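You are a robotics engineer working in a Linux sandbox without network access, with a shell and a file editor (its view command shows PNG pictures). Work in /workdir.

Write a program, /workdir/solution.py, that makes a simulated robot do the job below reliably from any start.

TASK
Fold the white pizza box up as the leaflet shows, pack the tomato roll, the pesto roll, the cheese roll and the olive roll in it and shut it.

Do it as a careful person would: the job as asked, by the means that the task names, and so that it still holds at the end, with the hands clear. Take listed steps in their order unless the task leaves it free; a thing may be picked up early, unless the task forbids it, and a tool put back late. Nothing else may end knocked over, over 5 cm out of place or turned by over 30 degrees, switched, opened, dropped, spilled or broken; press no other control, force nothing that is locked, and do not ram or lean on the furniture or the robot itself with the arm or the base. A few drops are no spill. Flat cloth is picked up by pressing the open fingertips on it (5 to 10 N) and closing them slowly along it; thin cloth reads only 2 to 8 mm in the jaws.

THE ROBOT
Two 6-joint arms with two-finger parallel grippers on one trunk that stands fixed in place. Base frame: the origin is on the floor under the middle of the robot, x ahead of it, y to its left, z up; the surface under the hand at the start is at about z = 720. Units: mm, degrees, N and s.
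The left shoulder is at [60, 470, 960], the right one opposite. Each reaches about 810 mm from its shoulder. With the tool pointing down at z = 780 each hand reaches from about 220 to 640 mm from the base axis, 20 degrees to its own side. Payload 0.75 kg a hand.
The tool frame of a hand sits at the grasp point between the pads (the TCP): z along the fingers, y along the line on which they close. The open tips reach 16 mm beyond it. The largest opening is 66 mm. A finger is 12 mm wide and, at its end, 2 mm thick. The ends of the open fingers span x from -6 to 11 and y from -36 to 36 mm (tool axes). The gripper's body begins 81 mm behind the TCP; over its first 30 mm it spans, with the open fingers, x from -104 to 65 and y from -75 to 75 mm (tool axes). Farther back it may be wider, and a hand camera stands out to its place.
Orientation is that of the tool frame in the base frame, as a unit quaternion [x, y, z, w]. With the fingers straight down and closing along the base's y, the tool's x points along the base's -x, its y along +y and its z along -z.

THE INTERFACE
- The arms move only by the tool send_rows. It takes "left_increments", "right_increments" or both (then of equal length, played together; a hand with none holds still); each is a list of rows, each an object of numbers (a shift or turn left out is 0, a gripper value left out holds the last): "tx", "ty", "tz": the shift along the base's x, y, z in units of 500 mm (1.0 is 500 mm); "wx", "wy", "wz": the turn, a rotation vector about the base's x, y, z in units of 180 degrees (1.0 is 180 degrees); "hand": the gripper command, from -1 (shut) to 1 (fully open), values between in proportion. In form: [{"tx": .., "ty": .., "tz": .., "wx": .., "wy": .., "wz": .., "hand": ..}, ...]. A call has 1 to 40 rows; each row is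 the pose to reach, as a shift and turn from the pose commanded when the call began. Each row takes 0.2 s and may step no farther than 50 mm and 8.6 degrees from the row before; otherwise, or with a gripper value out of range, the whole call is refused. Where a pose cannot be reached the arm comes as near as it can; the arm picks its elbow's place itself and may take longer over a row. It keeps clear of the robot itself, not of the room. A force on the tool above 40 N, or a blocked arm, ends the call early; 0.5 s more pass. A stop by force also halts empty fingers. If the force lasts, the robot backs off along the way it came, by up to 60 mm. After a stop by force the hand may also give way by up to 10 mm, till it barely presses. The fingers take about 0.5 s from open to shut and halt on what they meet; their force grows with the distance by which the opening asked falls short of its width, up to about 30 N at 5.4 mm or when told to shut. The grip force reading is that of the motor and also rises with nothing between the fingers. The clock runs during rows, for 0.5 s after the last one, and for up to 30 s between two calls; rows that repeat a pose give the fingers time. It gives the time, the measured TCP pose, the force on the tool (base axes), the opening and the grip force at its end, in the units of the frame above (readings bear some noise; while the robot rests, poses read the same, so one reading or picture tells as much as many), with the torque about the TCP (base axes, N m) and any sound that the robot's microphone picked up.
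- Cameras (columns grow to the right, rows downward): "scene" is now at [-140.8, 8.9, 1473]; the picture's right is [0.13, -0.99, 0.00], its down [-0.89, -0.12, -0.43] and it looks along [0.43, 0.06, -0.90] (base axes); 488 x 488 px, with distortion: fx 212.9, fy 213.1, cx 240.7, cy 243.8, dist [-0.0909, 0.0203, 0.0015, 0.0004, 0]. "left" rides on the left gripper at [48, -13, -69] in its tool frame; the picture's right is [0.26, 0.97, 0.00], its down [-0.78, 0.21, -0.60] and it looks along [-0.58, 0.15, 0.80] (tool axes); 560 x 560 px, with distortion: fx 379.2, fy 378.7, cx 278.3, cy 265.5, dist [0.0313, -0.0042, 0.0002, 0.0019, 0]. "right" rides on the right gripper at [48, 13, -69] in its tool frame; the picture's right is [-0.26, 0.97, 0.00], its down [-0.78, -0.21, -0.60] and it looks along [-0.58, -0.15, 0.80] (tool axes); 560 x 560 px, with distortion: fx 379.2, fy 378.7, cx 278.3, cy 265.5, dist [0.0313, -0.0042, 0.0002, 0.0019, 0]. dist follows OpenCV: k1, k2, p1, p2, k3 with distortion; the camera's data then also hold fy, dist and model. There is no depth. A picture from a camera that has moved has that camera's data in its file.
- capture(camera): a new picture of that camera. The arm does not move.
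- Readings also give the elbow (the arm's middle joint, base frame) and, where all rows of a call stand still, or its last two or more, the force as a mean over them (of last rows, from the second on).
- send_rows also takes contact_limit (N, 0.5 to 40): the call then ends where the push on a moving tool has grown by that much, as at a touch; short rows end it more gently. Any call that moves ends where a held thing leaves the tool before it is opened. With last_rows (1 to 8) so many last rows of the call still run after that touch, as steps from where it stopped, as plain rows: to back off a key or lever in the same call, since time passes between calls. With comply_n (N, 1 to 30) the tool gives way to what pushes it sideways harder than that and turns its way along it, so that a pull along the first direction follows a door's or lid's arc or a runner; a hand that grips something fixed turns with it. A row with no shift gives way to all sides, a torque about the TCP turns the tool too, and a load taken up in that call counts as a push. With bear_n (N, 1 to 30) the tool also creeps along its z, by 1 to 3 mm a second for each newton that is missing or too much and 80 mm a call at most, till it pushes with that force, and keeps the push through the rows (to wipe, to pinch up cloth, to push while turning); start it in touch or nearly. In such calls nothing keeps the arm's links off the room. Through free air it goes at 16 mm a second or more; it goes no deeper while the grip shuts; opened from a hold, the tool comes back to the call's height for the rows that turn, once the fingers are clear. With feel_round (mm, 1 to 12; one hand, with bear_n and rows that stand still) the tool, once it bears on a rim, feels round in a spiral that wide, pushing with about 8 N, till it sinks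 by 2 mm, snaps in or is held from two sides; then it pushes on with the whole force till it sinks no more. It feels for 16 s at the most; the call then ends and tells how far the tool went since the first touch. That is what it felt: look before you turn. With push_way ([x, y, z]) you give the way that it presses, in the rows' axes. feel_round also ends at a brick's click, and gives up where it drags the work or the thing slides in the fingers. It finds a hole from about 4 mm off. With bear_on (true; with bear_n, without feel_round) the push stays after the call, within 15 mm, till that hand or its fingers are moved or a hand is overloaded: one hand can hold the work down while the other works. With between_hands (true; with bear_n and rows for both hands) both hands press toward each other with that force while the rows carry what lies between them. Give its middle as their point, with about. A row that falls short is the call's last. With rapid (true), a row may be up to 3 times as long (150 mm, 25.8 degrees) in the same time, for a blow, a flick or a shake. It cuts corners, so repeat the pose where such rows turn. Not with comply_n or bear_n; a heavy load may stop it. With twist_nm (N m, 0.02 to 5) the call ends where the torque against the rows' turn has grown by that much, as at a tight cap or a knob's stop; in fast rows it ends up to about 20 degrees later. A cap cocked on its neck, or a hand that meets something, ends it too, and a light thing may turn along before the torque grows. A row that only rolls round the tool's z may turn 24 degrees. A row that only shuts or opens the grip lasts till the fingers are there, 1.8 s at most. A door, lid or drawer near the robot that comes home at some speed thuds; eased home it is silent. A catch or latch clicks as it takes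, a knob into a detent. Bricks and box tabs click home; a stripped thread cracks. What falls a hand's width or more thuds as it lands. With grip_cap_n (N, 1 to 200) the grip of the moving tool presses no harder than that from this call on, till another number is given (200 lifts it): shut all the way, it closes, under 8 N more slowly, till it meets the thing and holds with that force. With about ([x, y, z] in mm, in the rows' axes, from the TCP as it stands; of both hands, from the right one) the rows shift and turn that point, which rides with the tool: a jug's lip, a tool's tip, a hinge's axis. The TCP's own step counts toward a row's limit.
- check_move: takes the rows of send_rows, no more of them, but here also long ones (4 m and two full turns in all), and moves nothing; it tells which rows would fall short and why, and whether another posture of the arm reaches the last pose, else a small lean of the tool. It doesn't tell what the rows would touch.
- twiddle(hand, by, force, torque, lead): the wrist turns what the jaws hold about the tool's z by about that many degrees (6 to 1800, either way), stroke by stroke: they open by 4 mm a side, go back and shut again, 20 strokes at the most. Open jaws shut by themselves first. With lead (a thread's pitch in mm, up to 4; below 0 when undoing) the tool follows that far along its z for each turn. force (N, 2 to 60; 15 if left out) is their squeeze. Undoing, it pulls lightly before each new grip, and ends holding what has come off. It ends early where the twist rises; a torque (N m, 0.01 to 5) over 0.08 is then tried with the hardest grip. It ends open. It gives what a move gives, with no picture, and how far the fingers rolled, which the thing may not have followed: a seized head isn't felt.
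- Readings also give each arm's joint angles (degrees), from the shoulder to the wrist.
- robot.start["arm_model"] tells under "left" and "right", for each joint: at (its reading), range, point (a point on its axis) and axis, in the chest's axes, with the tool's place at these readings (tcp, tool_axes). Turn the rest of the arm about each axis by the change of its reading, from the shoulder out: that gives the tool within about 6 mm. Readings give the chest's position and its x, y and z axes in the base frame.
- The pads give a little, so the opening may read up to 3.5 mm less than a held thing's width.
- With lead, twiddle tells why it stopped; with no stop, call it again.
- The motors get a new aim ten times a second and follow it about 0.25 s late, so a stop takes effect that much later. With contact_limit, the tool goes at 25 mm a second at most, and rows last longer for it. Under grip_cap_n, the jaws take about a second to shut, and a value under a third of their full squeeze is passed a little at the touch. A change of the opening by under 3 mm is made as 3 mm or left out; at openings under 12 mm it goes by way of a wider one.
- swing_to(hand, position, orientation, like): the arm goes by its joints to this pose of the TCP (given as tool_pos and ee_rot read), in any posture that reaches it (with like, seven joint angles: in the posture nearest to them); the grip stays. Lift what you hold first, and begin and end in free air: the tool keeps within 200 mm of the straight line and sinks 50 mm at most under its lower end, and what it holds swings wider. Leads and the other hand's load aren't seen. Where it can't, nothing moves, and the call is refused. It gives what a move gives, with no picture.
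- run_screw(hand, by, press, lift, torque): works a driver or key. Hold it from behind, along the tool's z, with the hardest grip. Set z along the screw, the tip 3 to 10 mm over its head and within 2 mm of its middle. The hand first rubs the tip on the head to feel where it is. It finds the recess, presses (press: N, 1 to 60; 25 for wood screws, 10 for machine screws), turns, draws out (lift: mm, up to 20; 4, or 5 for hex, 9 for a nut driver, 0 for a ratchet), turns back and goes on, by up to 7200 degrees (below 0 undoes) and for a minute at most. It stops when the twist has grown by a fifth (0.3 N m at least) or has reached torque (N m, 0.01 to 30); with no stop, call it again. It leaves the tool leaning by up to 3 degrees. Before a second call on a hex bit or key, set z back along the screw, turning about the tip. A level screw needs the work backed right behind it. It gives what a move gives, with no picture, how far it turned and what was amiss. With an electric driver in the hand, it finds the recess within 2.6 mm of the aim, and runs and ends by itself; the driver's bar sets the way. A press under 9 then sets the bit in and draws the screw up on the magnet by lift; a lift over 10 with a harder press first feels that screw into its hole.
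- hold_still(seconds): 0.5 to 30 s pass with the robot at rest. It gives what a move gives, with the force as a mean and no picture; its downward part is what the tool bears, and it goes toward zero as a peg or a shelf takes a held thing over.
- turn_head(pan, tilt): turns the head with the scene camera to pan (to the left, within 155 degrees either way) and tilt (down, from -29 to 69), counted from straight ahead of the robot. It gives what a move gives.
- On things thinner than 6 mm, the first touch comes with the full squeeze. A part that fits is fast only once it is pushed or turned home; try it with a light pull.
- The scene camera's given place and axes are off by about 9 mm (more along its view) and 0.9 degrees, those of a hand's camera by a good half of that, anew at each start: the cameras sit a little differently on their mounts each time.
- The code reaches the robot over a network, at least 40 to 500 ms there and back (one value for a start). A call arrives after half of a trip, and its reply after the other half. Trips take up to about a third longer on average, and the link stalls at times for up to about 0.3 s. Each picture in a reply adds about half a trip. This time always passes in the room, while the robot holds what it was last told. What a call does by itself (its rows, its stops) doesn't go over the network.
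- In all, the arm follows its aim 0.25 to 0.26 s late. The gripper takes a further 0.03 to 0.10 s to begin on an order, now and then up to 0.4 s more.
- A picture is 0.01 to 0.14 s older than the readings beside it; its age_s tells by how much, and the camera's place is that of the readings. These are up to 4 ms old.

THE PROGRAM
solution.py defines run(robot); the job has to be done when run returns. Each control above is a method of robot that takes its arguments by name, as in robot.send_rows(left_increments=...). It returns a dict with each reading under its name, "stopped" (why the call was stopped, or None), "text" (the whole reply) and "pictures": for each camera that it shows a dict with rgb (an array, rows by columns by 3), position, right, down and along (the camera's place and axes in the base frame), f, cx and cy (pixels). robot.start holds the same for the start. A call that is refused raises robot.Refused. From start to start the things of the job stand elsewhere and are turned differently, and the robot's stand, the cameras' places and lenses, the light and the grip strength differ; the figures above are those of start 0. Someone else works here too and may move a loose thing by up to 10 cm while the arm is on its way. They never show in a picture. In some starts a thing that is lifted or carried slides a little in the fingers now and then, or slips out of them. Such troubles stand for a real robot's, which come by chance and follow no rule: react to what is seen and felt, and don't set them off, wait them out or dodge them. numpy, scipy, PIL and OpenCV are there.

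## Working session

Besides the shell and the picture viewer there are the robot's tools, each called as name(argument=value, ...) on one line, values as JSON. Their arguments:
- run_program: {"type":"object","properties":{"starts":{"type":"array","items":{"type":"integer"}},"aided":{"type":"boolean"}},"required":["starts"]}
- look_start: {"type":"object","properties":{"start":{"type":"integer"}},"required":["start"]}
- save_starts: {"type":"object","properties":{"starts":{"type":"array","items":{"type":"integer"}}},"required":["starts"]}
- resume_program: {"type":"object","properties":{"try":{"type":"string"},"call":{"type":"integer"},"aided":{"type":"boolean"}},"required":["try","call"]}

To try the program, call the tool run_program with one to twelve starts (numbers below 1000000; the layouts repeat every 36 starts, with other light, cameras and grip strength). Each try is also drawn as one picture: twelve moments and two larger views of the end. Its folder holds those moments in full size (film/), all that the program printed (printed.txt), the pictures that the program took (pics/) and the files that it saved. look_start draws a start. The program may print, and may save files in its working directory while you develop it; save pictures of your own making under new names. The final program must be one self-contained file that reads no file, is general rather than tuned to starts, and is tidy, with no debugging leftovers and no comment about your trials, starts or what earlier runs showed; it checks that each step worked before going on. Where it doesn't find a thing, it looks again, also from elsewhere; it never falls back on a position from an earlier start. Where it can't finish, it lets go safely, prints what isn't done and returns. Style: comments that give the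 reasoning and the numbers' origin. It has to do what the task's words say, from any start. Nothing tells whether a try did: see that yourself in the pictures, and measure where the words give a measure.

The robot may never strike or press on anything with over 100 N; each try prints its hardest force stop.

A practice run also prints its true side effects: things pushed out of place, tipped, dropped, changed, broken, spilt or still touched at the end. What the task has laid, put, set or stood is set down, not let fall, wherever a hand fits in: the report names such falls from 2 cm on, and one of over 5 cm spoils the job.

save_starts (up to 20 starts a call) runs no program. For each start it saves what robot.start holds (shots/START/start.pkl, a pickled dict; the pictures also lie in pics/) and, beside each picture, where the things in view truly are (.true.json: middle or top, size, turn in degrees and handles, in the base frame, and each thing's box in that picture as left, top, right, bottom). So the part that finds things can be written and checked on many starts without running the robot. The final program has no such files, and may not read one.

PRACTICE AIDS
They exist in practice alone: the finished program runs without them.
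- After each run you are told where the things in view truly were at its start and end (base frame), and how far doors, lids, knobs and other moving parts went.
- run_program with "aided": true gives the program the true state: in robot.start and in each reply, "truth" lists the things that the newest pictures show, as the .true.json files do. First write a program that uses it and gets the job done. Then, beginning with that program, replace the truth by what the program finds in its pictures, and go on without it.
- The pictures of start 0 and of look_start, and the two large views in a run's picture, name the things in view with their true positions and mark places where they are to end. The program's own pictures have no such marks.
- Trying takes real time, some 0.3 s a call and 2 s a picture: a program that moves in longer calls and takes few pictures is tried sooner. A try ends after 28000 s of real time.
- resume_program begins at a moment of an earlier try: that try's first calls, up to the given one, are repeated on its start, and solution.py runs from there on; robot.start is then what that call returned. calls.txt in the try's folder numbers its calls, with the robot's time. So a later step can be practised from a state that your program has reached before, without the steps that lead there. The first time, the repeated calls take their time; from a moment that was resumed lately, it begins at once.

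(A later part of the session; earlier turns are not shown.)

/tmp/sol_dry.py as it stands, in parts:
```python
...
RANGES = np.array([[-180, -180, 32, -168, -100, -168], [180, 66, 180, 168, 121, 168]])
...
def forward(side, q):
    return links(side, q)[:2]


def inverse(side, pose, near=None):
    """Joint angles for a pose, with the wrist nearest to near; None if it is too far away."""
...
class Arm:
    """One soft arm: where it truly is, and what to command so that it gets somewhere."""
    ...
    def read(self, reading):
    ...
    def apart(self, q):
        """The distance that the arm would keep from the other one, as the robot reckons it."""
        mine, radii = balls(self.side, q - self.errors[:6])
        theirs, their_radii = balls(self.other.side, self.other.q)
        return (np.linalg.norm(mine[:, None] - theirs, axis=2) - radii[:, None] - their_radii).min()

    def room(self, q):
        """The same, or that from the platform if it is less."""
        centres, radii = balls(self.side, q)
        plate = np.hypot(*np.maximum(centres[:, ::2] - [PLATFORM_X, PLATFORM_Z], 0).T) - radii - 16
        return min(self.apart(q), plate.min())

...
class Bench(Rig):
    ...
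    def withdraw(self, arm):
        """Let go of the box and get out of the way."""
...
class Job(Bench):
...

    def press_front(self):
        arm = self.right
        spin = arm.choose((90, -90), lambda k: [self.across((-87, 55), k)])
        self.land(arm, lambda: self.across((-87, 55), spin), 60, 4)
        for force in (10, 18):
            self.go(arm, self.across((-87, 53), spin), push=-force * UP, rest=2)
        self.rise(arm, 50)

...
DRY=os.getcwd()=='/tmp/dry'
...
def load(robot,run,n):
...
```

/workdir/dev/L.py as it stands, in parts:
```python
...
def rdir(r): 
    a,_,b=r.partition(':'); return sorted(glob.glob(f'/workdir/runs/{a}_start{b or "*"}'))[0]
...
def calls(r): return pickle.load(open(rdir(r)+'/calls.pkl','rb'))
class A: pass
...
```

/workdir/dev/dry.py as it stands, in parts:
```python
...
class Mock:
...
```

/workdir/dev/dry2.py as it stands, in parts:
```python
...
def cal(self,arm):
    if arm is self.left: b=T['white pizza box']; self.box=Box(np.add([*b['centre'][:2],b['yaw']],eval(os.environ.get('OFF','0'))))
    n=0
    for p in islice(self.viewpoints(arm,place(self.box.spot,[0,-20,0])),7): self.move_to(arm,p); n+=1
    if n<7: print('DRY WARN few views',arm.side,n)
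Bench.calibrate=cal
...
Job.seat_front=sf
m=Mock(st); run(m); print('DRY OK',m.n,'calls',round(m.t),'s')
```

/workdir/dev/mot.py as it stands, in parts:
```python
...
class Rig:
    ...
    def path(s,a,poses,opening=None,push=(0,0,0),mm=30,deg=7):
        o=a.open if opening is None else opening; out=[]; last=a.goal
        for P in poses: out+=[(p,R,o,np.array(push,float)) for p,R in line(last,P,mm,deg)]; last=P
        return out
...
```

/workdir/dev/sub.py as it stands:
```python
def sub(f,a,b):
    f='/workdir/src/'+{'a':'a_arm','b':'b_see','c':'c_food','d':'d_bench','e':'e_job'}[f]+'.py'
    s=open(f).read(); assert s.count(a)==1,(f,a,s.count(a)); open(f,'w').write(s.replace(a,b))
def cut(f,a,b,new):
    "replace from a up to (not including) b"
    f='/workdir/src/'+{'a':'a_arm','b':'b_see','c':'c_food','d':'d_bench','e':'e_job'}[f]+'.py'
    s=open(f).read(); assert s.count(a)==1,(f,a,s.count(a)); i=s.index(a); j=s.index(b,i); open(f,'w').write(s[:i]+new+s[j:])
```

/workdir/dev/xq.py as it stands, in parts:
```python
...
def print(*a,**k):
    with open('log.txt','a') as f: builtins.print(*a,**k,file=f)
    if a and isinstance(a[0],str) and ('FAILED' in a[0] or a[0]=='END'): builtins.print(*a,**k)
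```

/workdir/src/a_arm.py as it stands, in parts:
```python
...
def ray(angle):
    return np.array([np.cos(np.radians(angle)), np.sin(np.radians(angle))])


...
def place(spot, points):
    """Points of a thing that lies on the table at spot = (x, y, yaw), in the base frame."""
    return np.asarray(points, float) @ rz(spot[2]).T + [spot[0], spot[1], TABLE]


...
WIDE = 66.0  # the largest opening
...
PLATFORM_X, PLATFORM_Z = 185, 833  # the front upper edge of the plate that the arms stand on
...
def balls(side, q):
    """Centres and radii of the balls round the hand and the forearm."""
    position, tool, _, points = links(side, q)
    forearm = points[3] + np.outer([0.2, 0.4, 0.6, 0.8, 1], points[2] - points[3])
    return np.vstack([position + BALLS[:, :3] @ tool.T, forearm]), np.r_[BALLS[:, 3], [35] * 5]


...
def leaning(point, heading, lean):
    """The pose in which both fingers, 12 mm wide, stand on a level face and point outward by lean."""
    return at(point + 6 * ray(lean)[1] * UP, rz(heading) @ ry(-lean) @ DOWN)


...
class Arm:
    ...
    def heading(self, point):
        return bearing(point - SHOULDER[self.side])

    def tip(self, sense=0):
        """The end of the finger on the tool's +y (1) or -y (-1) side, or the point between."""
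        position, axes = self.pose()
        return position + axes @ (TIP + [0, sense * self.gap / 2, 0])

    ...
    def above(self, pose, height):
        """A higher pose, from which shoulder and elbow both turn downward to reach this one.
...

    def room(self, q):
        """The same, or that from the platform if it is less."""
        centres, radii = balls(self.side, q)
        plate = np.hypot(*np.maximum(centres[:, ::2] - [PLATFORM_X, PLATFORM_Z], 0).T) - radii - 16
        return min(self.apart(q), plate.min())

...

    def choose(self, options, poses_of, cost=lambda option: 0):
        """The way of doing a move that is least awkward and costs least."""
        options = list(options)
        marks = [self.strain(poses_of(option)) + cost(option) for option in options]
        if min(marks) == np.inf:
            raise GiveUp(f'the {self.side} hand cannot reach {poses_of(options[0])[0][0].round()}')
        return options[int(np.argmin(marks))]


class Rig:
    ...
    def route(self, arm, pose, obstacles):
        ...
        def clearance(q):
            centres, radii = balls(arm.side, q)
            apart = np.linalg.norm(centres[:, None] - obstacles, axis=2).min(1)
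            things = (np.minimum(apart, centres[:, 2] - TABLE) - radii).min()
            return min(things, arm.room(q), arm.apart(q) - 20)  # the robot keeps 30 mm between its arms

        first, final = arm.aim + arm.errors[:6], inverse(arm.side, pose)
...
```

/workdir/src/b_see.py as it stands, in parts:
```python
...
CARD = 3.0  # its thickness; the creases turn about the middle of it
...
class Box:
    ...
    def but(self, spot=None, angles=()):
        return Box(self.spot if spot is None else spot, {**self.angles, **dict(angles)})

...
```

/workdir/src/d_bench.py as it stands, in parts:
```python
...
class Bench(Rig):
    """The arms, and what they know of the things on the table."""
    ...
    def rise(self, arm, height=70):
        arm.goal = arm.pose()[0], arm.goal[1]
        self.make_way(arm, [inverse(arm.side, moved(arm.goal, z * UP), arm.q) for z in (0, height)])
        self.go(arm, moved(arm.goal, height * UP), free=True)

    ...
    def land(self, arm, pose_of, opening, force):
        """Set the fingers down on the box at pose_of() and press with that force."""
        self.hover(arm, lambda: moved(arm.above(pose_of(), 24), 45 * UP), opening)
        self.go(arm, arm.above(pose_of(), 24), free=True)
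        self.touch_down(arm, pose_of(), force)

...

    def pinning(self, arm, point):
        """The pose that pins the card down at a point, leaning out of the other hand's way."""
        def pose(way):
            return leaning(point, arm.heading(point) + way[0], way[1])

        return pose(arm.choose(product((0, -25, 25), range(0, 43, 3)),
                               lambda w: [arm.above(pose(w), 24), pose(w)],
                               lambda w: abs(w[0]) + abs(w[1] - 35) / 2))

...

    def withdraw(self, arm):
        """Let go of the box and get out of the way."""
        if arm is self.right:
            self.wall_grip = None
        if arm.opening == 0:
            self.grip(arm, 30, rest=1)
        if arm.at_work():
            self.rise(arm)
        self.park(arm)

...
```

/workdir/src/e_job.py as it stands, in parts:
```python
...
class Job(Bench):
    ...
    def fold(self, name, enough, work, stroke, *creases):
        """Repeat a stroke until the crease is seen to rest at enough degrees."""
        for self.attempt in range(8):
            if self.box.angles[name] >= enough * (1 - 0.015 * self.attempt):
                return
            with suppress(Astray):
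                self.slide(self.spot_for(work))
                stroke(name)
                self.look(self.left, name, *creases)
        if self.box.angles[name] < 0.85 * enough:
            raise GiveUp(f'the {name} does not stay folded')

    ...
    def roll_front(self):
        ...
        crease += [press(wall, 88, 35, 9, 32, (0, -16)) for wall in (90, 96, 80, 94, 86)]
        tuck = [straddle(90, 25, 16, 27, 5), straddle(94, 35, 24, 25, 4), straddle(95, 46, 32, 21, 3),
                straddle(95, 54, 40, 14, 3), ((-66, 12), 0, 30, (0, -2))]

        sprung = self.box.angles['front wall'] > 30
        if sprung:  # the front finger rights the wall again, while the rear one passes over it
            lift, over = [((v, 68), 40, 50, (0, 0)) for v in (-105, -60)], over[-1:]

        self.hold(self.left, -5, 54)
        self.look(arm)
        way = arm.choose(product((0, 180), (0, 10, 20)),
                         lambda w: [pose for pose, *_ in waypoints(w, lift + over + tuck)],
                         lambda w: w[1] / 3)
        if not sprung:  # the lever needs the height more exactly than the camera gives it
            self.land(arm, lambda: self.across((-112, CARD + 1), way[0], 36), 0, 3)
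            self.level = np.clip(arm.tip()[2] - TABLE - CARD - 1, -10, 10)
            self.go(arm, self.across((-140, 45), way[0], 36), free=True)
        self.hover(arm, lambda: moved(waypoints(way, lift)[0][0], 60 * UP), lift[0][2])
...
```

```bash
cd /workdir; python3 - <<'E'
exec(open('/workdir/dev/sub.py').read())
sub('e',"""    def press_front(self):
        arm = self.right
""","""    def press_front(self):
        arm = self.right
        self.withdraw(self.left)
""")
s=open('/workdir/dev/dry2.py').read()
s=s.replace("    if n<7: print(","""    if os.environ.get('SEED'):
        rng=np.random.default_rng(int(os.environ['SEED'])*100+int(s)*2+(arm is self.left))
        arm.errors[:6]=rng.choice([-1,1],6)*[3,0.8,0.8,6,2.5,5]*rng.uniform(.6,1,6); arm.goal=forward(arm.side,arm.aim+arm.errors[:6])
    if n<7: print(""")
s=s.replace("m=Mock(st)","""_ch=Arm.choose
def ch(self,options,poses_of,cost=lambda o:0):
    options=list(options); o=_ch(self,options,poses_of,cost); q=None; R=[]; A=[]; M=[]
    for p in poses_of(o): q=inverse(self.side,p,q); R.append(self.room(q)); A.append(self.apart(q)); M.append(min((q-RANGES[0]).min(),(RANGES[1]-q).min()))
    f=traceback.extract_stack(); print('\\nCHOOSE','/'.join(x.name for x in f[-4:-1] if x.name!='g'),self.side,round(min(R)),round(min(A)),round(min(M)))
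    return o
Arm.choose=ch
m=Mock(st)""")
open('/workdir/dev/dry2.py','w').write(s)
E
cat > dev/dryerr <<'E'
#!/bin/bash
cd /workdir; cat src/*.py dev/rig.py > /tmp/sol_dry.py
seq 0 35 | SEED=$1 SOL=/tmp/sol_dry.py xargs -P2 -I{} sh -c 'python3 dev/dry2.py {} 2>&1 | grep -E "FAILED|WARN|Error|CHOOSE" | sed "s/^/{}: /"' > /tmp/dry$1.out 2>&1
grep -v CHOOSE /tmp/dry$1.out | sed 's/: .*DRY/: DRY/' | cut -c1-220
python3 - <<P
import collections
D=collections.defaultdict(list)
for l in open('/tmp/dry$1.out'):
    w=l.split()
    if len(w)==7 and w[1]=='CHOOSE': D[w[2]+' '+w[3]].append(list(map(int,w[4:])))
import numpy as np
for k,v in D.items(): print(k,len(v),'min',np.min(v,0),'median',np.median(v,0))
P
E
chmod +x dev/dryerr; dev/dryerr 1
```

```text
0: FAILED 235 GiveUp('the right hand cannot reach [ 396. -143.  737.]') ['lock_front:1619', 'g:1939', 'roll_front:1552', 'ch:42', 'choose:333'] 
3: FAILED 223 GiveUp('the right hand cannot reach [ 396. -143.  737.]') ['lock_front:1619', 'g:1939', 'roll_front:1552', 'ch:42', 'choose:333'] 
5: FAILED 235 GiveUp('the right hand cannot reach [ 396. -143.  737.]') ['lock_front:1619', 'g:1939', 'roll_front:1552', 'ch:42', 'choose:333'] 
6: FAILED 236 GiveUp('the right hand cannot reach [ 396. -143.  737.]') ['lock_front:1619', 'g:1939', 'roll_front:1552', 'ch:42', 'choose:333'] 
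10: FAILED 235 GiveUp('the right hand cannot reach [ 396. -143.  737.]') ['lock_front:1619', 'g:1939', 'roll_front:1552', 'ch:42', 'choose:333'] 
15: FAILED 235 GiveUp('the right hand cannot reach [ 396. -143.  737.]') ['lock_front:1619', 'g:1939', 'roll_front:1552', 'ch:42', 'choose:333'] 
17: FAILED 235 GiveUp('the right hand cannot reach [ 396. -143.  737.]') ['lock_front:1619', 'g:1939', 'roll_front:1552', 'ch:42', 'choose:333'] 
20: FAILED 235 GiveUp('the right hand cannot reach [ 396. -143.  737.]') ['lock_front:1619', 'g:1939', 'roll_front:1552', 'ch:42', 'choose:333'] 
23: FAILED 235 GiveUp('the right hand cannot reach [ 396. -143.  737.]') ['lock_front:1619', 'g:1939', 'roll_front:1552', 'ch:42', 'choose:333'] 
24: FAILED 236 GiveUp('the right hand cannot reach [ 396. -143.  737.]') ['lock_front:1619', 'g:1939', 'roll_front:1552', 'ch:42', 'choose:333'] 
26: DRY WARN few views right 6
31: FAILED 235 GiveUp('the right hand cannot reach [ 396. -143.  737.]') ['lock_front:1619', 'g:1939', 'roll_front:1552', 'ch:42', 'choose:333'] 
drag_board/reach right 122 min [ 55 361   2] median [160.  576.5  29.5]
slide/drag_box left 65 min [ 87 386  11] median [143. 613.  22.]
fold/nip left 133 min [ 44 417  10] median [145. 546.  20.]
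<lambda>/<lambda>/pinning right 216 min [29 29  1] median [108.  165.    4.5]
land/<lambda>/pinning right 432 min [29 36  1] median [108.  168.5   4.5]
fold/sweep left 72 min [7 7 6] median [17.  30.  18.5]
slide/carry_by_side left 140 min [ 27 414   7] median [222.5 570.   11. ]
stroke/bend left 144 min [8 8 9] median [ 22.  114.   22.5]
<lambda>/<lambda>/pinning left 36 min [108 464  26] median [108. 504.  28.]
land/<lambda>/pinning left 72 min [108 464  26] median [108. 504.  28.]
lock_front/roll_front right 25 min [1 1 4] median [20. 20.  9.]
drive/lock_front/press_front right 25 min [120 321   4] median [120. 356.   9.]
slide/carry_by_front/take_front right 25 min [105 284   8] median [119. 311.   8.]
fold/lift_lid left 25 min [68 68 27] median [109. 109.  27.]
wing/bend left 50 min [ 37 215   9] median [ 96.5 253.5  17.5]
flap/bend left 25 min [29 29  3] median [56. 56.  4.]
mr/move_roll right 100 min [ 66 288   8] median [124.  375.5  11. ]
shut/close_lid right 25 min [141 164  25] median [141. 196.  27.]
shut/close_lid left 25 min [98 98 23] median [137. 137.  25.]
```

```bash
cd /workdir; cat > /tmp/a.py <<'E'
exec(open('/workdir/dev/L.py').read())
import collections
W=collections.defaultdict(list)
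for d in sorted(glob.glob('/workdir/runs/1[01]*_*')):
    if not os.path.exists(d+'/calls.pkl'): continue
    C=pickle.load(open(d+'/calls.pkl','rb')); best={}
    for c in C:
        r=c[4]
        if 'left_joint angles' not in r: continue
        a,ra=balls('left',np.delete(r['left_joint angles'],2)); b,rb=balls('right',np.delete(r['right_joint angles'],2))
        D=np.linalg.norm(a[:,None]-b,axis=2)-ra[:,None]-rb; ij=np.unravel_index(D.argmin(),D.shape)
        op=[x for x in c[3] if x in('sweep','bend','roll_front','seat_front','press_front','close_lid','lift_lid','travel')]
        op=op[0] if op else '-'
        if 'approached as far' in r['text']: print(d[-13:],c[0],op,round(D.min()),[l[:230] for l in r['text'].split('\n') if 'approached' in l])
        if D.min()<best.get(op,(99,))[0]: best[op]=(round(D.min()),int(ij[0]),int(ij[1]))
    for k,v in best.items(): W[k].append(v)
for k,v in W.items(): print(k,len(v),sorted(v)[:7])
E
python3 /tmp/a.py | tail -30
```

```text
/106_start102 405 travel 24 ['left hand out of reach, approached as far as the arm can: row 10 (row 10: the arm would meet the other arm; short by 8.0 mm and 3.0 degrees)']
/106_start103 392 travel 28 ['left hand out of reach, approached as far as the arm can: row 7 (row 7: the arm would meet the other arm; short by 21.0 mm and 7.0 degrees)']
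/106_start107 423 travel 28 ['left hand out of reach, approached as far as the arm can: row 7 (row 7: the arm would meet the other arm; short by 14.0 mm and 4.0 degrees)']
111_start1034 390 travel 362 ['left hand out of reach, approached as far as the arm can: row 27 (row 27: joint 6 at its end (1 is at the shoulder); short by 13.0 mm and 4.0 degrees)']
111_start1034 391 - 363 ['left hand out of reach, approached as far as the arm can: row 1 (row 1: joint 6 at its end (1 is at the shoulder); short by 6.0 mm and 1.0 degrees)']
/111_start113 421 travel 361 ['left hand out of reach, approached as far as the arm can: row 28 (row 28: joint 6 at its end (1 is at the shoulder); short by 20.0 mm and 6.0 degrees)']
/111_start113 422 - 361 ['left hand out of reach, approached as far as the arm can: row 1 (row 1: joint 6 at its end (1 is at the shoulder); short by 5.0 mm and 1.0 degrees)']
travel 67 [(5, 8, 0), (12, 14, 4), (16, 12, 4), (18, 8, 0), (19, 8, 0), (20, 8, 0), (20, 12, 4)]
- 67 [(-1, 4, 6), (3, 4, 6), (9, 4, 6), (12, 4, 6), (12, 7, 4), (13, 4, 6), (13, 4, 6)]
roll_front 61 [(-12, 4, 0), (-9, 4, 0), (-8, 4, 0), (-5, 4, 0), (0, 4, 0), (0, 4, 0), (4, 4, 0)]
seat_front 62 [(-9, 4, 0), (-7, 4, 0), (-7, 4, 0), (0, 4, 0), (2, 4, 0), (3, 4, 0), (4, 1, 0)]
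press_front 55 [(1, 4, 6), (2, 4, 6), (4, 4, 6), (5, 4, 6), (10, 4, 6), (10, 4, 6), (10, 4, 6)]
sweep 59 [(7, 4, 4), (8, 4, 0), (9, 4, 0), (9, 4, 0), (9, 4, 5), (10, 4, 0), (10, 4, 0)]
bend 58 [(22, 12, 0), (26, 4, 4), (26, 6, 4), (26, 10, 0), (27, 11, 0), (29, 11, 0), (29, 11, 0)]
close_lid 7 [(94, 8, 7), (96, 10, 7), (96, 10, 7), (98, 8, 7), (98, 10, 7), (99, 10, 7), (99, 10, 8)]
lift_lid 9 [(89, 8, 14), (90, 8, 14), (90, 8, 14), (94, 8, 14), (95, 8, 14), (96, 8, 14), (96, 8, 14)]
```

```bash
cd /workdir; python3 - <<'E'
exec(open('/workdir/dev/sub.py').read())
cut('a',"    def room(self, q):","    def choose(self",'''    def off_platform(self, q):
        centres, radii = balls(self.side, q)
        return (np.hypot(*np.maximum(centres[:, ::2] - [PLATFORM_X, PLATFORM_Z], 0).T) - radii - 16).min()

    def strain(self, poses, margin=-25):
        """How awkward a run of poses is; infinite if out of reach, or within margin of the other arm.

        The balls are larger than the hands, so as a last resort they may overlap a little.
        """
        q, worst = None, 0
        for pose in poses:
            q = inverse(self.side, pose, q)
            if q is None or (q != np.clip(q, *RANGES)).any():
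                return np.inf
            apart, platform, rolls = self.apart(q), self.off_platform(q), abs(q[3::2])
            if platform < 0 or apart < margin:
                return np.inf
            cramped = 2 * max(0, 25 - min(apart, platform)) + 20 * max(0, -apart)
            twisted = max(0, 50 - q[2]) + max(0, 30 - abs(q[4])) + np.maximum(rolls - 90, 0).sum() / 5
            worst = max(worst, cramped + twisted)
        return worst

''')
sub('a',"""            return min(things, arm.room(q), arm.apart(q) - 20)  # the robot keeps 30 mm between its arms
""","""            # The robot keeps 30 mm between its arms.
            return min(things, arm.off_platform(q), arm.apart(q) - 20)
""")
cut('d',"    def pinning(self","    def withdraw(self",'''    def pinning(self, arm, point, twist):
        """The pose that pins the card down at a point, leaning out of the other hand's way."""
        def pose(way):
            return leaning(point, arm.heading(point) + way[0], way[1])

        return pose(arm.choose(product((0, -25, 25), range(0, 43, 3)),
                               lambda w: [arm.above(pose(w), 24), pose(w)],
                               lambda w: abs(w[0] - twist) + abs(w[1] - 35) / 2))

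    def hold(self, arm, u, v, opening=WIDE, force=10, twist=0):
        if arm.push.any():
            if np.linalg.norm(arm.tip() - place(self.box.spot, [u, v, CARD])) < 15:
                return
            self.rise(arm)
        self.land(arm, lambda: self.pinning(arm, place(self.box.spot, [u, v, CARD]), twist), opening, force)

''')
sub('e',"        self.hold(self.left, -5, 54)\n","        self.hold(self.left, -5, 52, twist=25)  # its body's long side turned away from the right hand\n")
s=open('/workdir/dev/dry2.py').read()
s=s.replace("R.append(self.room(q))","R.append(self.off_platform(q))")
s=s.replace("m=Mock(st)","""_sl=Bench.slide; JR=np.random.default_rng(int(os.environ.get('SEED',0))*100+int(s))
def sl(self,spot):
    _sl(self,spot)
    if os.environ.get('SEED'):
        yaw=self.box.spot[2] if abs(self.box.spot[2])>4 else JR.uniform(-3.5,3.5)
        self.box=self.box.but([*(spot[:2]+12*ray(JR.uniform(0,360))),yaw])
Bench.slide=sl
m=Mock(st)""")
open('/workdir/dev/dry2.py','w').write(s)
E
grep -n "\.room(" src/*.py; dev/dryerr 1
```

```text
0: FAILED 175 GiveUp('the right hand cannot reach [493.  99. 739.]') ['turn_in_ears:1503', 'fold:1335', 'stroke:1499', 'hold:1153', 'land:1122', '<lambda>:27', '<lambda>:1122', '<lambda>:1153', 'pinning:1144', 'ch:42', '
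1: FAILED 175 GiveUp('the right hand cannot reach [497. 103. 739.]') ['turn_in_ears:1503', 'fold:1335', 'stroke:1499', 'hold:1153', 'land:1122', '<lambda>:27', '<lambda>:1122', '<lambda>:1153', 'pinning:1144', 'ch:42', '
2: FAILED 143 GiveUp('the right hand cannot reach [496. 103. 739.]') ['turn_in_ears:1503', 'fold:1335', 'stroke:1499', 'hold:1153', 'land:1122', '<lambda>:27', '<lambda>:1122', '<lambda>:1153', 'pinning:1144', 'ch:42', '
4: DRY WARN call 298 right {'limit1'} [58. 69. 32. -8. 84. 61.]
4: DRY WARN call 302 right {'limit1'} [58. 69. 32. -8. 84. 61.]
8: DRY WARN call 298 right {'limit1'} [59. 71. 30. -8. 85. 54.]
8: DRY WARN call 302 right {'limit1'} [59. 71. 30. -8. 85. 54.]
13: FAILED 151 GiveUp('the right hand cannot reach [490.  97. 739.]') ['turn_in_ears:1503', 'fold:1335', 'stroke:1499', 'hold:1153', 'land:1122', '<lambda>:27', '<lambda>:1122', '<lambda>:1153', 'pinning:1144', 'ch:42', 
14: FAILED 175 GiveUp('the right hand cannot reach [502.  98. 739.]') ['turn_in_ears:1503', 'fold:1335', 'stroke:1499', 'hold:1153', 'land:1122', '<lambda>:27', '<lambda>:1122', '<lambda>:1153', 'pinning:1144', 'ch:42', 
17: FAILED 175 GiveUp('the right hand cannot reach [487. 101. 739.]') ['turn_in_ears:1503', 'fold:1335', 'stroke:1499', 'hold:1153', 'land:1122', '<lambda>:27', '<lambda>:1122', '<lambda>:1153', 'pinning:1144', 'ch:42', 
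21: DRY WARN call 311 right {'straight'} [ 55.  62.  23.   4.  95. -43.]
22: FAILED 151 GiveUp('the right hand cannot reach [501.  94. 739.]') ['turn_in_ears:1503', 'fold:1335', 'stroke:1499', 'hold:1153', 'land:1122', '<lambda>:27', '<lambda>:1122', '<lambda>:1153', 'pinning:1144', 'ch:42', 
23: FAILED 151 GiveUp('the right hand cannot reach [492. 102. 739.]') ['turn_in_ears:1503', 'fold:1335', 'stroke:1499', 'hold:1153', 'land:1122', '<lambda>:27', '<lambda>:1122', '<lambda>:1153', 'pinning:1144', 'ch:42', 
25: DRY WARN call 298 right {'limit1'} [52. 69. 34. -9. 82. 53.]
25: DRY WARN call 302 right {'limit1'} [52. 69. 34. -9. 82. 53.]
26: DRY WARN few views right 6
26: FAILED 175 GiveUp('the right hand cannot reach [494.  95. 739.]') ['turn_in_ears:1503', 'fold:1335', 'stroke:1499', 'hold:1153', 'land:1122', '<lambda>:27', '<lambda>:1122', '<lambda>:1153', 'pinning:1144', 'ch:42', 
29: FAILED 175 GiveUp('the right hand cannot reach [491. 102. 739.]') ['turn_in_ears:1503', 'fold:1335', 'stroke:1499', 'hold:1153', 'land:1122', '<lambda>:27', '<lambda>:1122', '<lambda>:1153', 'pinning:1144', 'ch:42', 
30: FAILED 175 GiveUp('the right hand cannot reach [501.  88. 739.]') ['turn_in_ears:1503', 'fold:1335', 'stroke:1499', 'hold:1153', 'land:1122', '<lambda>:27', '<lambda>:1122', '<lambda>:1153', 'pinning:1144', 'ch:42', 
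32: FAILED 151 GiveUp('the right hand cannot reach [491. 102. 739.]') ['turn_in_ears:1503', 'fold:1335', 'stroke:1499', 'hold:1153', 'land:1122', '<lambda>:27', '<lambda>:1122', '<lambda>:1153', 'pinning:1144', 'ch:42', 
34: FAILED 185 GiveUp('the right hand cannot reach [497.  99. 739.]') ['turn_in_ears:1503', 'fold:1335', 'stroke:1499', 'hold:1153', 'land:1122', '<lambda>:27', '<lambda>:1122', '<lambda>:1153', 'pinning:1144', 'ch:42', 
35: FAILED 175 GiveUp('the right hand cannot reach [492.  97. 739.]') ['turn_in_ears:1503', 'fold:1335', 'stroke:1499', 'hold:1153', 'land:1122', '<lambda>:27', '<lambda>:1122', '<lambda>:1153', 'pinning:1144', 'ch:42', 
drag_board/reach right 112 min [ 18 369   4] median [161.  570.5  30. ]
slide/drag_box left 100 min [ 87 371   9] median [127.5 619.   30. ]
fold/nip left 116 min [ 32 158   7] median [136. 527.  20.]
<lambda>/<lambda>/pinning right 169 min [26 79  0] median [127. 146.   3.]
land/<lambda>/pinning right 338 min [26 79  0] median [127. 146.   3.]
fold/sweep left 72 min [0 2 5] median [79.5 33.  17. ]
slide/carry_by_side left 218 min [ 23 414   7] median [233.  588.5  16. ]
stroke/bend left 97 min [6 7 3] median [32. 77. 24.]
<lambda>/<lambda>/pinning left 22 min [ 94 462  26] median [104.5 498.5  28. ]
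land/<lambda>/pinning left 44 min [ 94 462  26] median [104.5 498.5  28. ]
lock_front/roll_front right 22 min [82 -5  1] median [119.   13.5   7. ]
drive/lock_front/press_front right 22 min [109 310   1] median [122.5 346.5   8. ]
slide/carry_by_front/take_front right 44 min [102  29   6] median [119. 250.   8.]
fold/lift_lid left 22 min [117  60  24] median [147.5 101.   27.5]
wing/bend left 44 min [ 12 194   4] median [ 97.5 243.   15.5]
flap/bend left 22 min [134  23   0] median [154.  49.   5.]
mr/move_roll right 88 min [ 44 267   8] median [114.5 365.   11. ]
shut/close_lid right 22 min [126 161  24] median [141.5 189.   27. ]
shut/close_lid left 22 min [133  88  21] median [150. 123.  25.]
```

```bash
cd /workdir; cat > /tmp/a.py <<'E'
exec(open('/workdir/dev/L.py').read())
for r in ('119:2024','119:2042','119:2022'):
  C=calls(r); d=rdir(r); CK={int(f.split('_')[-1][:-4]):f for f in glob.glob(d+'/ck_*.pkl')}
  I=[c for c in C if ('roll_front' in c[3] or 'seat_front' in c[3]) and 'hold' not in c[3] and 'look' not in c[3] and 'travel' not in c[3] and 'left_joint angles' in c[4]]
  ck=pickle.load(open(CK[max(n for n in CK if n<=I[-1][0])],'rb')); spot=ck['box'][0]
  RB=[balls('right',np.delete(c[4]['right_joint angles'],2)) for c in I]
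  for u,v in ((-5,54),(15,54),(-25,54)):
   o=[]
   for tw in (-25,0,25,45,60):
    a=Arm.__new__(Arm); a.side='left'; p=place(spot,[u,v,3]); best=None
    for lean in range(0,43,3):
        pose=leaning(p,a.heading(p)+tw,lean); q=inverse('left',pose); q2=inverse('left',a.above(pose,24))
        if q is None or (q!=np.clip(q,*RANGES)).any() or min(abs(q[4]),abs(q2[4]))<28: continue
        A,ra=balls('left',q-ck['left']['errors'][:6])
        D=np.min([np.linalg.norm(A[:,None]-b,axis=2)-ra[:,None]-rb for b,rb in RB],0); best=(tw,lean,round(D.min()),tuple(map(int,np.unravel_index(D.argmin(),D.shape))),round(q[4]))
    o.append(best)
   print(r,u,v,*o)
E
python3 /tmp/a.py; grep roll_front /tmp/dry1.out | head -30 | awk '{printf "%s%s ",$1,$6}'
```

```text
119:2024 -5 54 (-25, 12, -14, (4, 0), 31) (0, 12, 10, (4, 0), 29) (25, 12, -12, (1, 0), 31) (45, 42, 14, (12, 0), 36) (60, 42, -2, (12, 0), 46)
119:2024 15 54 (-25, 15, 6, (4, 0), 30) (0, 12, 1, (1, 0), 31) (25, 15, -20, (1, 0), 30) (45, 42, -3, (1, 0), 36) (60, 42, -23, (1, 0), 46)
119:2024 -25 54 (-25, 12, -26, (4, 0), 29) (0, 9, -7, (4, 0), 32) (25, 12, 6, (1, 0), 29) (45, 42, 27, (4, 0), 36) (60, 42, 12, (1, 6), 45)
119:2042 -5 54 (-25, 15, -1, (4, 0), 28) (0, 12, 16, (4, 0), 30) (25, 15, 6, (1, 0), 28) (45, 42, 31, (1, 0), 36) (60, 42, 10, (1, 0), 46)
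119:2042 15 54 (-25, 15, 12, (4, 0), 30) (0, 12, 12, (1, 0), 32) (25, 15, -7, (1, 0), 30) (45, 42, 11, (1, 0), 36) (60, 42, -11, (1, 0), 46)
119:2042 -25 54 (-25, 12, -16, (4, 0), 30) (0, 9, -1, (4, 0), 33) (25, 12, 17, (1, 0), 30) (45, 42, 48, (4, 0), 36) (60, 42, 31, (1, 0), 45)
119:2022 -5 54 (-25, 15, 4, (4, 0), 28) (0, 12, 16, (1, 0), 30) (25, 15, -3, (1, 0), 28) (45, 42, 14, (1, 0), 36) (60, 42, -3, (1, 0), 46)
119:2022 15 54 (-25, 15, 21, (4, 0), 30) (0, 12, 6, (1, 0), 32) (25, 15, -11, (1, 0), 30) (45, 42, -1, (1, 0), 36) (60, 42, -18, (1, 0), 46)
119:2022 -25 54 (-25, 12, -14, (4, 0), 30) (0, 12, 9, (4, 0), 28) (25, 12, 6, (1, 0), 30) (45, 42, 33, (1, 0), 36) (60, 42, 15, (1, 0), 45)
3:11 4:15 4:298 5:14 6:-1 7:10 8:-3 8:298 9:-2 10:-5 11:13 12:29 15:15 16:56 18:14 19:27 20:11 21:7 24:0 25:42 25:298 27:-5 28:16 31:18 33:25 
```

```bash
cd /workdir; python3 - <<'E'
exec(open('/workdir/dev/sub.py').read())
cut('d',"    def pinning(self","    def withdraw(self",'''    def pinning(self, arm, u, v):
        """The pose that pins the card down at (u, v), leaning out of the other hand's way.

        If that is out of reach, it is a little nearer to the robot.
        """
        def pose(way):
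            point = place(self.box.spot, [u - way[2], v, CARD])
            return leaning(point, arm.heading(point) + way[0], way[1])

        return pose(arm.choose(product((0, -25, 25), range(0, 43, 3), (0, 12, 30)),
                               lambda w: [arm.above(pose(w), 24), pose(w)],
                               lambda w: abs(w[0]) + abs(w[1] - 35) / 2 + 10 * w[2]))

    def hold(self, arm, u, v, opening=WIDE, force=10):
        if arm.push.any():
            if np.linalg.norm(arm.tip() - place(self.box.spot, [u, v, CARD])) < 15:
                return
            self.rise(arm)
        self.land(arm, lambda: self.pinning(arm, u, v), opening, force)

''')
sub('e',"        self.hold(self.left, -5, 52, twist=25)  # its body's long side turned away from the right hand\n","        self.hold(self.left, -5, 54)\n")
E
dev/dryerr 2
```

```text
1: DRY WARN call 298 right {'limit1'} [58. 70. 33.  2. 85. 56.]
1: DRY WARN call 302 right {'limit1'} [58. 70. 33.  2. 85. 56.]
15: DRY WARN call 298 right {'limit1'} [ 51.  71.  30. -10.  85.  48.]
15: DRY WARN call 302 right {'limit1'} [ 51.  71.  30. -10.  85.  48.]
17: DRY WARN call 298 right {'limit1'} [57. 69. 32.  2. 84. 63.]
17: DRY WARN call 302 right {'limit1'} [57. 69. 32.  2. 84. 63.]
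19: DRY WARN call 308 right {'limit1'} [ 54.  68.  37. -17.  77.  56.]
19: DRY WARN call 312 right {'limit1'} [ 54.  68.  37. -17.  77.  56.]
26: DRY WARN few views right 6
27: DRY WARN call 126 right {'limit1'} [58. 68. 48. -6. 29. -4.]
drag_board/reach right 142 min [ 18 356   2] median [160.5 571.5  29.5]
slide/drag_box left 111 min [ 87 374  11] median [132. 612.  28.]
fold/nip left 144 min [ 33 157   9] median [138.5 500.   20.5]
<lambda>/<lambda>/pinning right 216 min [29 70  0] median [117.  149.5   5. ]
land/<lambda>/pinning right 432 min [29 70  0] median [117.  149.5   5. ]
fold/sweep left 72 min [0 1 4] median [79.5 31.  18.5]
slide/carry_by_side left 282 min [ 27 446   6] median [235. 595.  17.]
stroke/bend left 144 min [8 6 1] median [113.5  98.5  24. ]
<lambda>/<lambda>/pinning left 36 min [ 94 464  25] median [113.5 512.5  28. ]
land/<lambda>/pinning left 72 min [ 94 464  25] median [113.5 512.5  28. ]
lock_front/roll_front right 36 min [ 81 -15   1] median [107.   10.5   9. ]
drive/lock_front/press_front right 36 min [105 292   3] median [124.  357.    8.5]
slide/carry_by_front/take_front right 72 min [102  26   6] median [119.  244.5   8. ]
fold/lift_lid left 36 min [117  72  23] median [153.5 113.   27. ]
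wing/bend left 72 min [ 15 198   5] median [ 92.  252.5  16. ]
flap/bend left 36 min [115  27   0] median [159.  50.   4.]
mr/move_roll right 144 min [ 44 278   8] median [116.  373.5  12. ]
shut/close_lid right 36 min [119 129  23] median [139.5 196.5  27. ]
shut/close_lid left 36 min [132  83  22] median [151.5 138.   25. ]
```

```bash
cd /workdir; for d in runs/119_*; do echo -n "${d: -4}: "; sed 's#/nan##g' $d/log.txt | tr -d '\n' | grep -o -E "(FS[0-9-]+ FFE[0-9-]+ FBE[0-9-]+|NS[0-9-]+ NFE[0-9-]+ NBE[0-9-]+|\] (FS|NS|IW|LF)[0-9-]+;|\] [NF][FB]E[0-9-]+|survey_box|roll_front\(|close_lid|lift_lid|WG[0-9]+)" | tr -d '];(' | tr '\n' ' ' | sed 's/  */ /g'; echo; done
```

```text
2016: survey_box FS8 FS19 FS88 FFE-16 FBE-14 NS10 NS86 NFE-5 NBE-7 NFE87 NBE88 FFE88 FBE88 IW8 IW15 roll_front LF6 LF18 lift_lid WG87 WG87 LF76 close_lid 
2019: survey_box FS-1 FS-0 FS1 FS10 FS89 FFE-14 FBE-15 NS1 NS5 NS16 NS87 NFE-6 NBE-9 NFE88 NBE89 FFE88 FBE88 IW1 IW7 IW13 roll_front LF4 LF15 lift_lid WG87 WG89 LF78 close_lid 
2022: survey_box FS14 FS89 FFE-15 FBE-17 NS9 NS15 NS88 NFE-13 NBE-14 NFE87 NBE87 FFE88 FBE89 IW6 IW13 roll_front LF13 lift_lid WG87 WG88 LF76 close_lid 
2024: survey_box FS2 FS15 FS91 FFE-22 FBE-27 NS12 NS88 NFE-7 NBE-10 NFE88 NBE88 FFE88 FBE89 IW4 IW12 roll_front 
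2028: survey_box FS10 FS16 FS89 FFE-16 FBE-17 NS13 NS86 NFE-9 NBE-10 NFE87 NBE89 FFE88 FBE88 IW2 IW9 IW16 roll_front LF7 LF19 lift_lid WG87 WG87 LF79 close_lid 
2031: survey_box FS5 FS14 FS89 FFE-13 FBE-13 NS12 NS88 NFE-7 NBE-10 NFE88 NBE89 FFE88 FBE88 IW2 IW10 IW16 roll_front LF13 lift_lid WG87 WG92 LF75 close_lid 
2034: survey_box FS12 FS88 FFE-14 FBE-14 NS8 NS14 NS88 NFE-12 NBE-13 NFE87 NBE89 FFE88 FBE87 IW8 IW16 roll_front LF13 lift_lid WG88 WG87 LF79 close_lid 
2037: survey_box FS12 FS88 FFE-13 FBE-13 NS9 NS14 NS87 NFE-15 NBE-10 NFE87 NBE88 FFE88 FBE88 IW8 IW16 roll_front LF13 lift_lid WG87 WG91 LF79 close_lid 
2040: survey_box FS11 FS89 FFE-15 FBE-15 NS9 NS14 NS86 NFE-9 NBE-7 NFE87 NBE89 FFE87 FBE88 IW8 IW17 roll_front LF13 lift_lid WG88 WG87 LF79 close_lid 
2042: survey_box FS10 FS86 FFE-3 FBE-8 NS11 NS86 NFE-6 NBE-6 NFE88 NBE88 FFE88 FBE89 IW8 IW15 roll_front LF12 lift_lid WG88 WG87 LF76 close_lid 
2046: survey_box FS15 FS90 FFE-19 FBE-20 NS10 NS15 NS87 NFE-15 NBE-11 NFE88 NBE90 FFE88 FBE89 IW8 IW10 IW16 roll_front LF13 lift_lid WG87 WG90 LF79 close_lid 
2049: survey_box FS6 FS14 FS88 FFE-13 FBE-14 NS10 NS86 NFE-1 NBE-2 NFE86 NBE89 FFE87 FBE88 IW1 IW10 IW16 roll_front LF7 LF18 lift_lid WG87 WG91 LF79 close_lid 
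```

```bash
cd /workdir; python3 - <<'E'
exec(open('/workdir/dev/sub.py').read())
sub('e',"for self.attempt in range(8):","for self.attempt in range(11):")
E
cp -r src dev/keep/src_120; X=xq dev/mk
```

```text
(no output)
```

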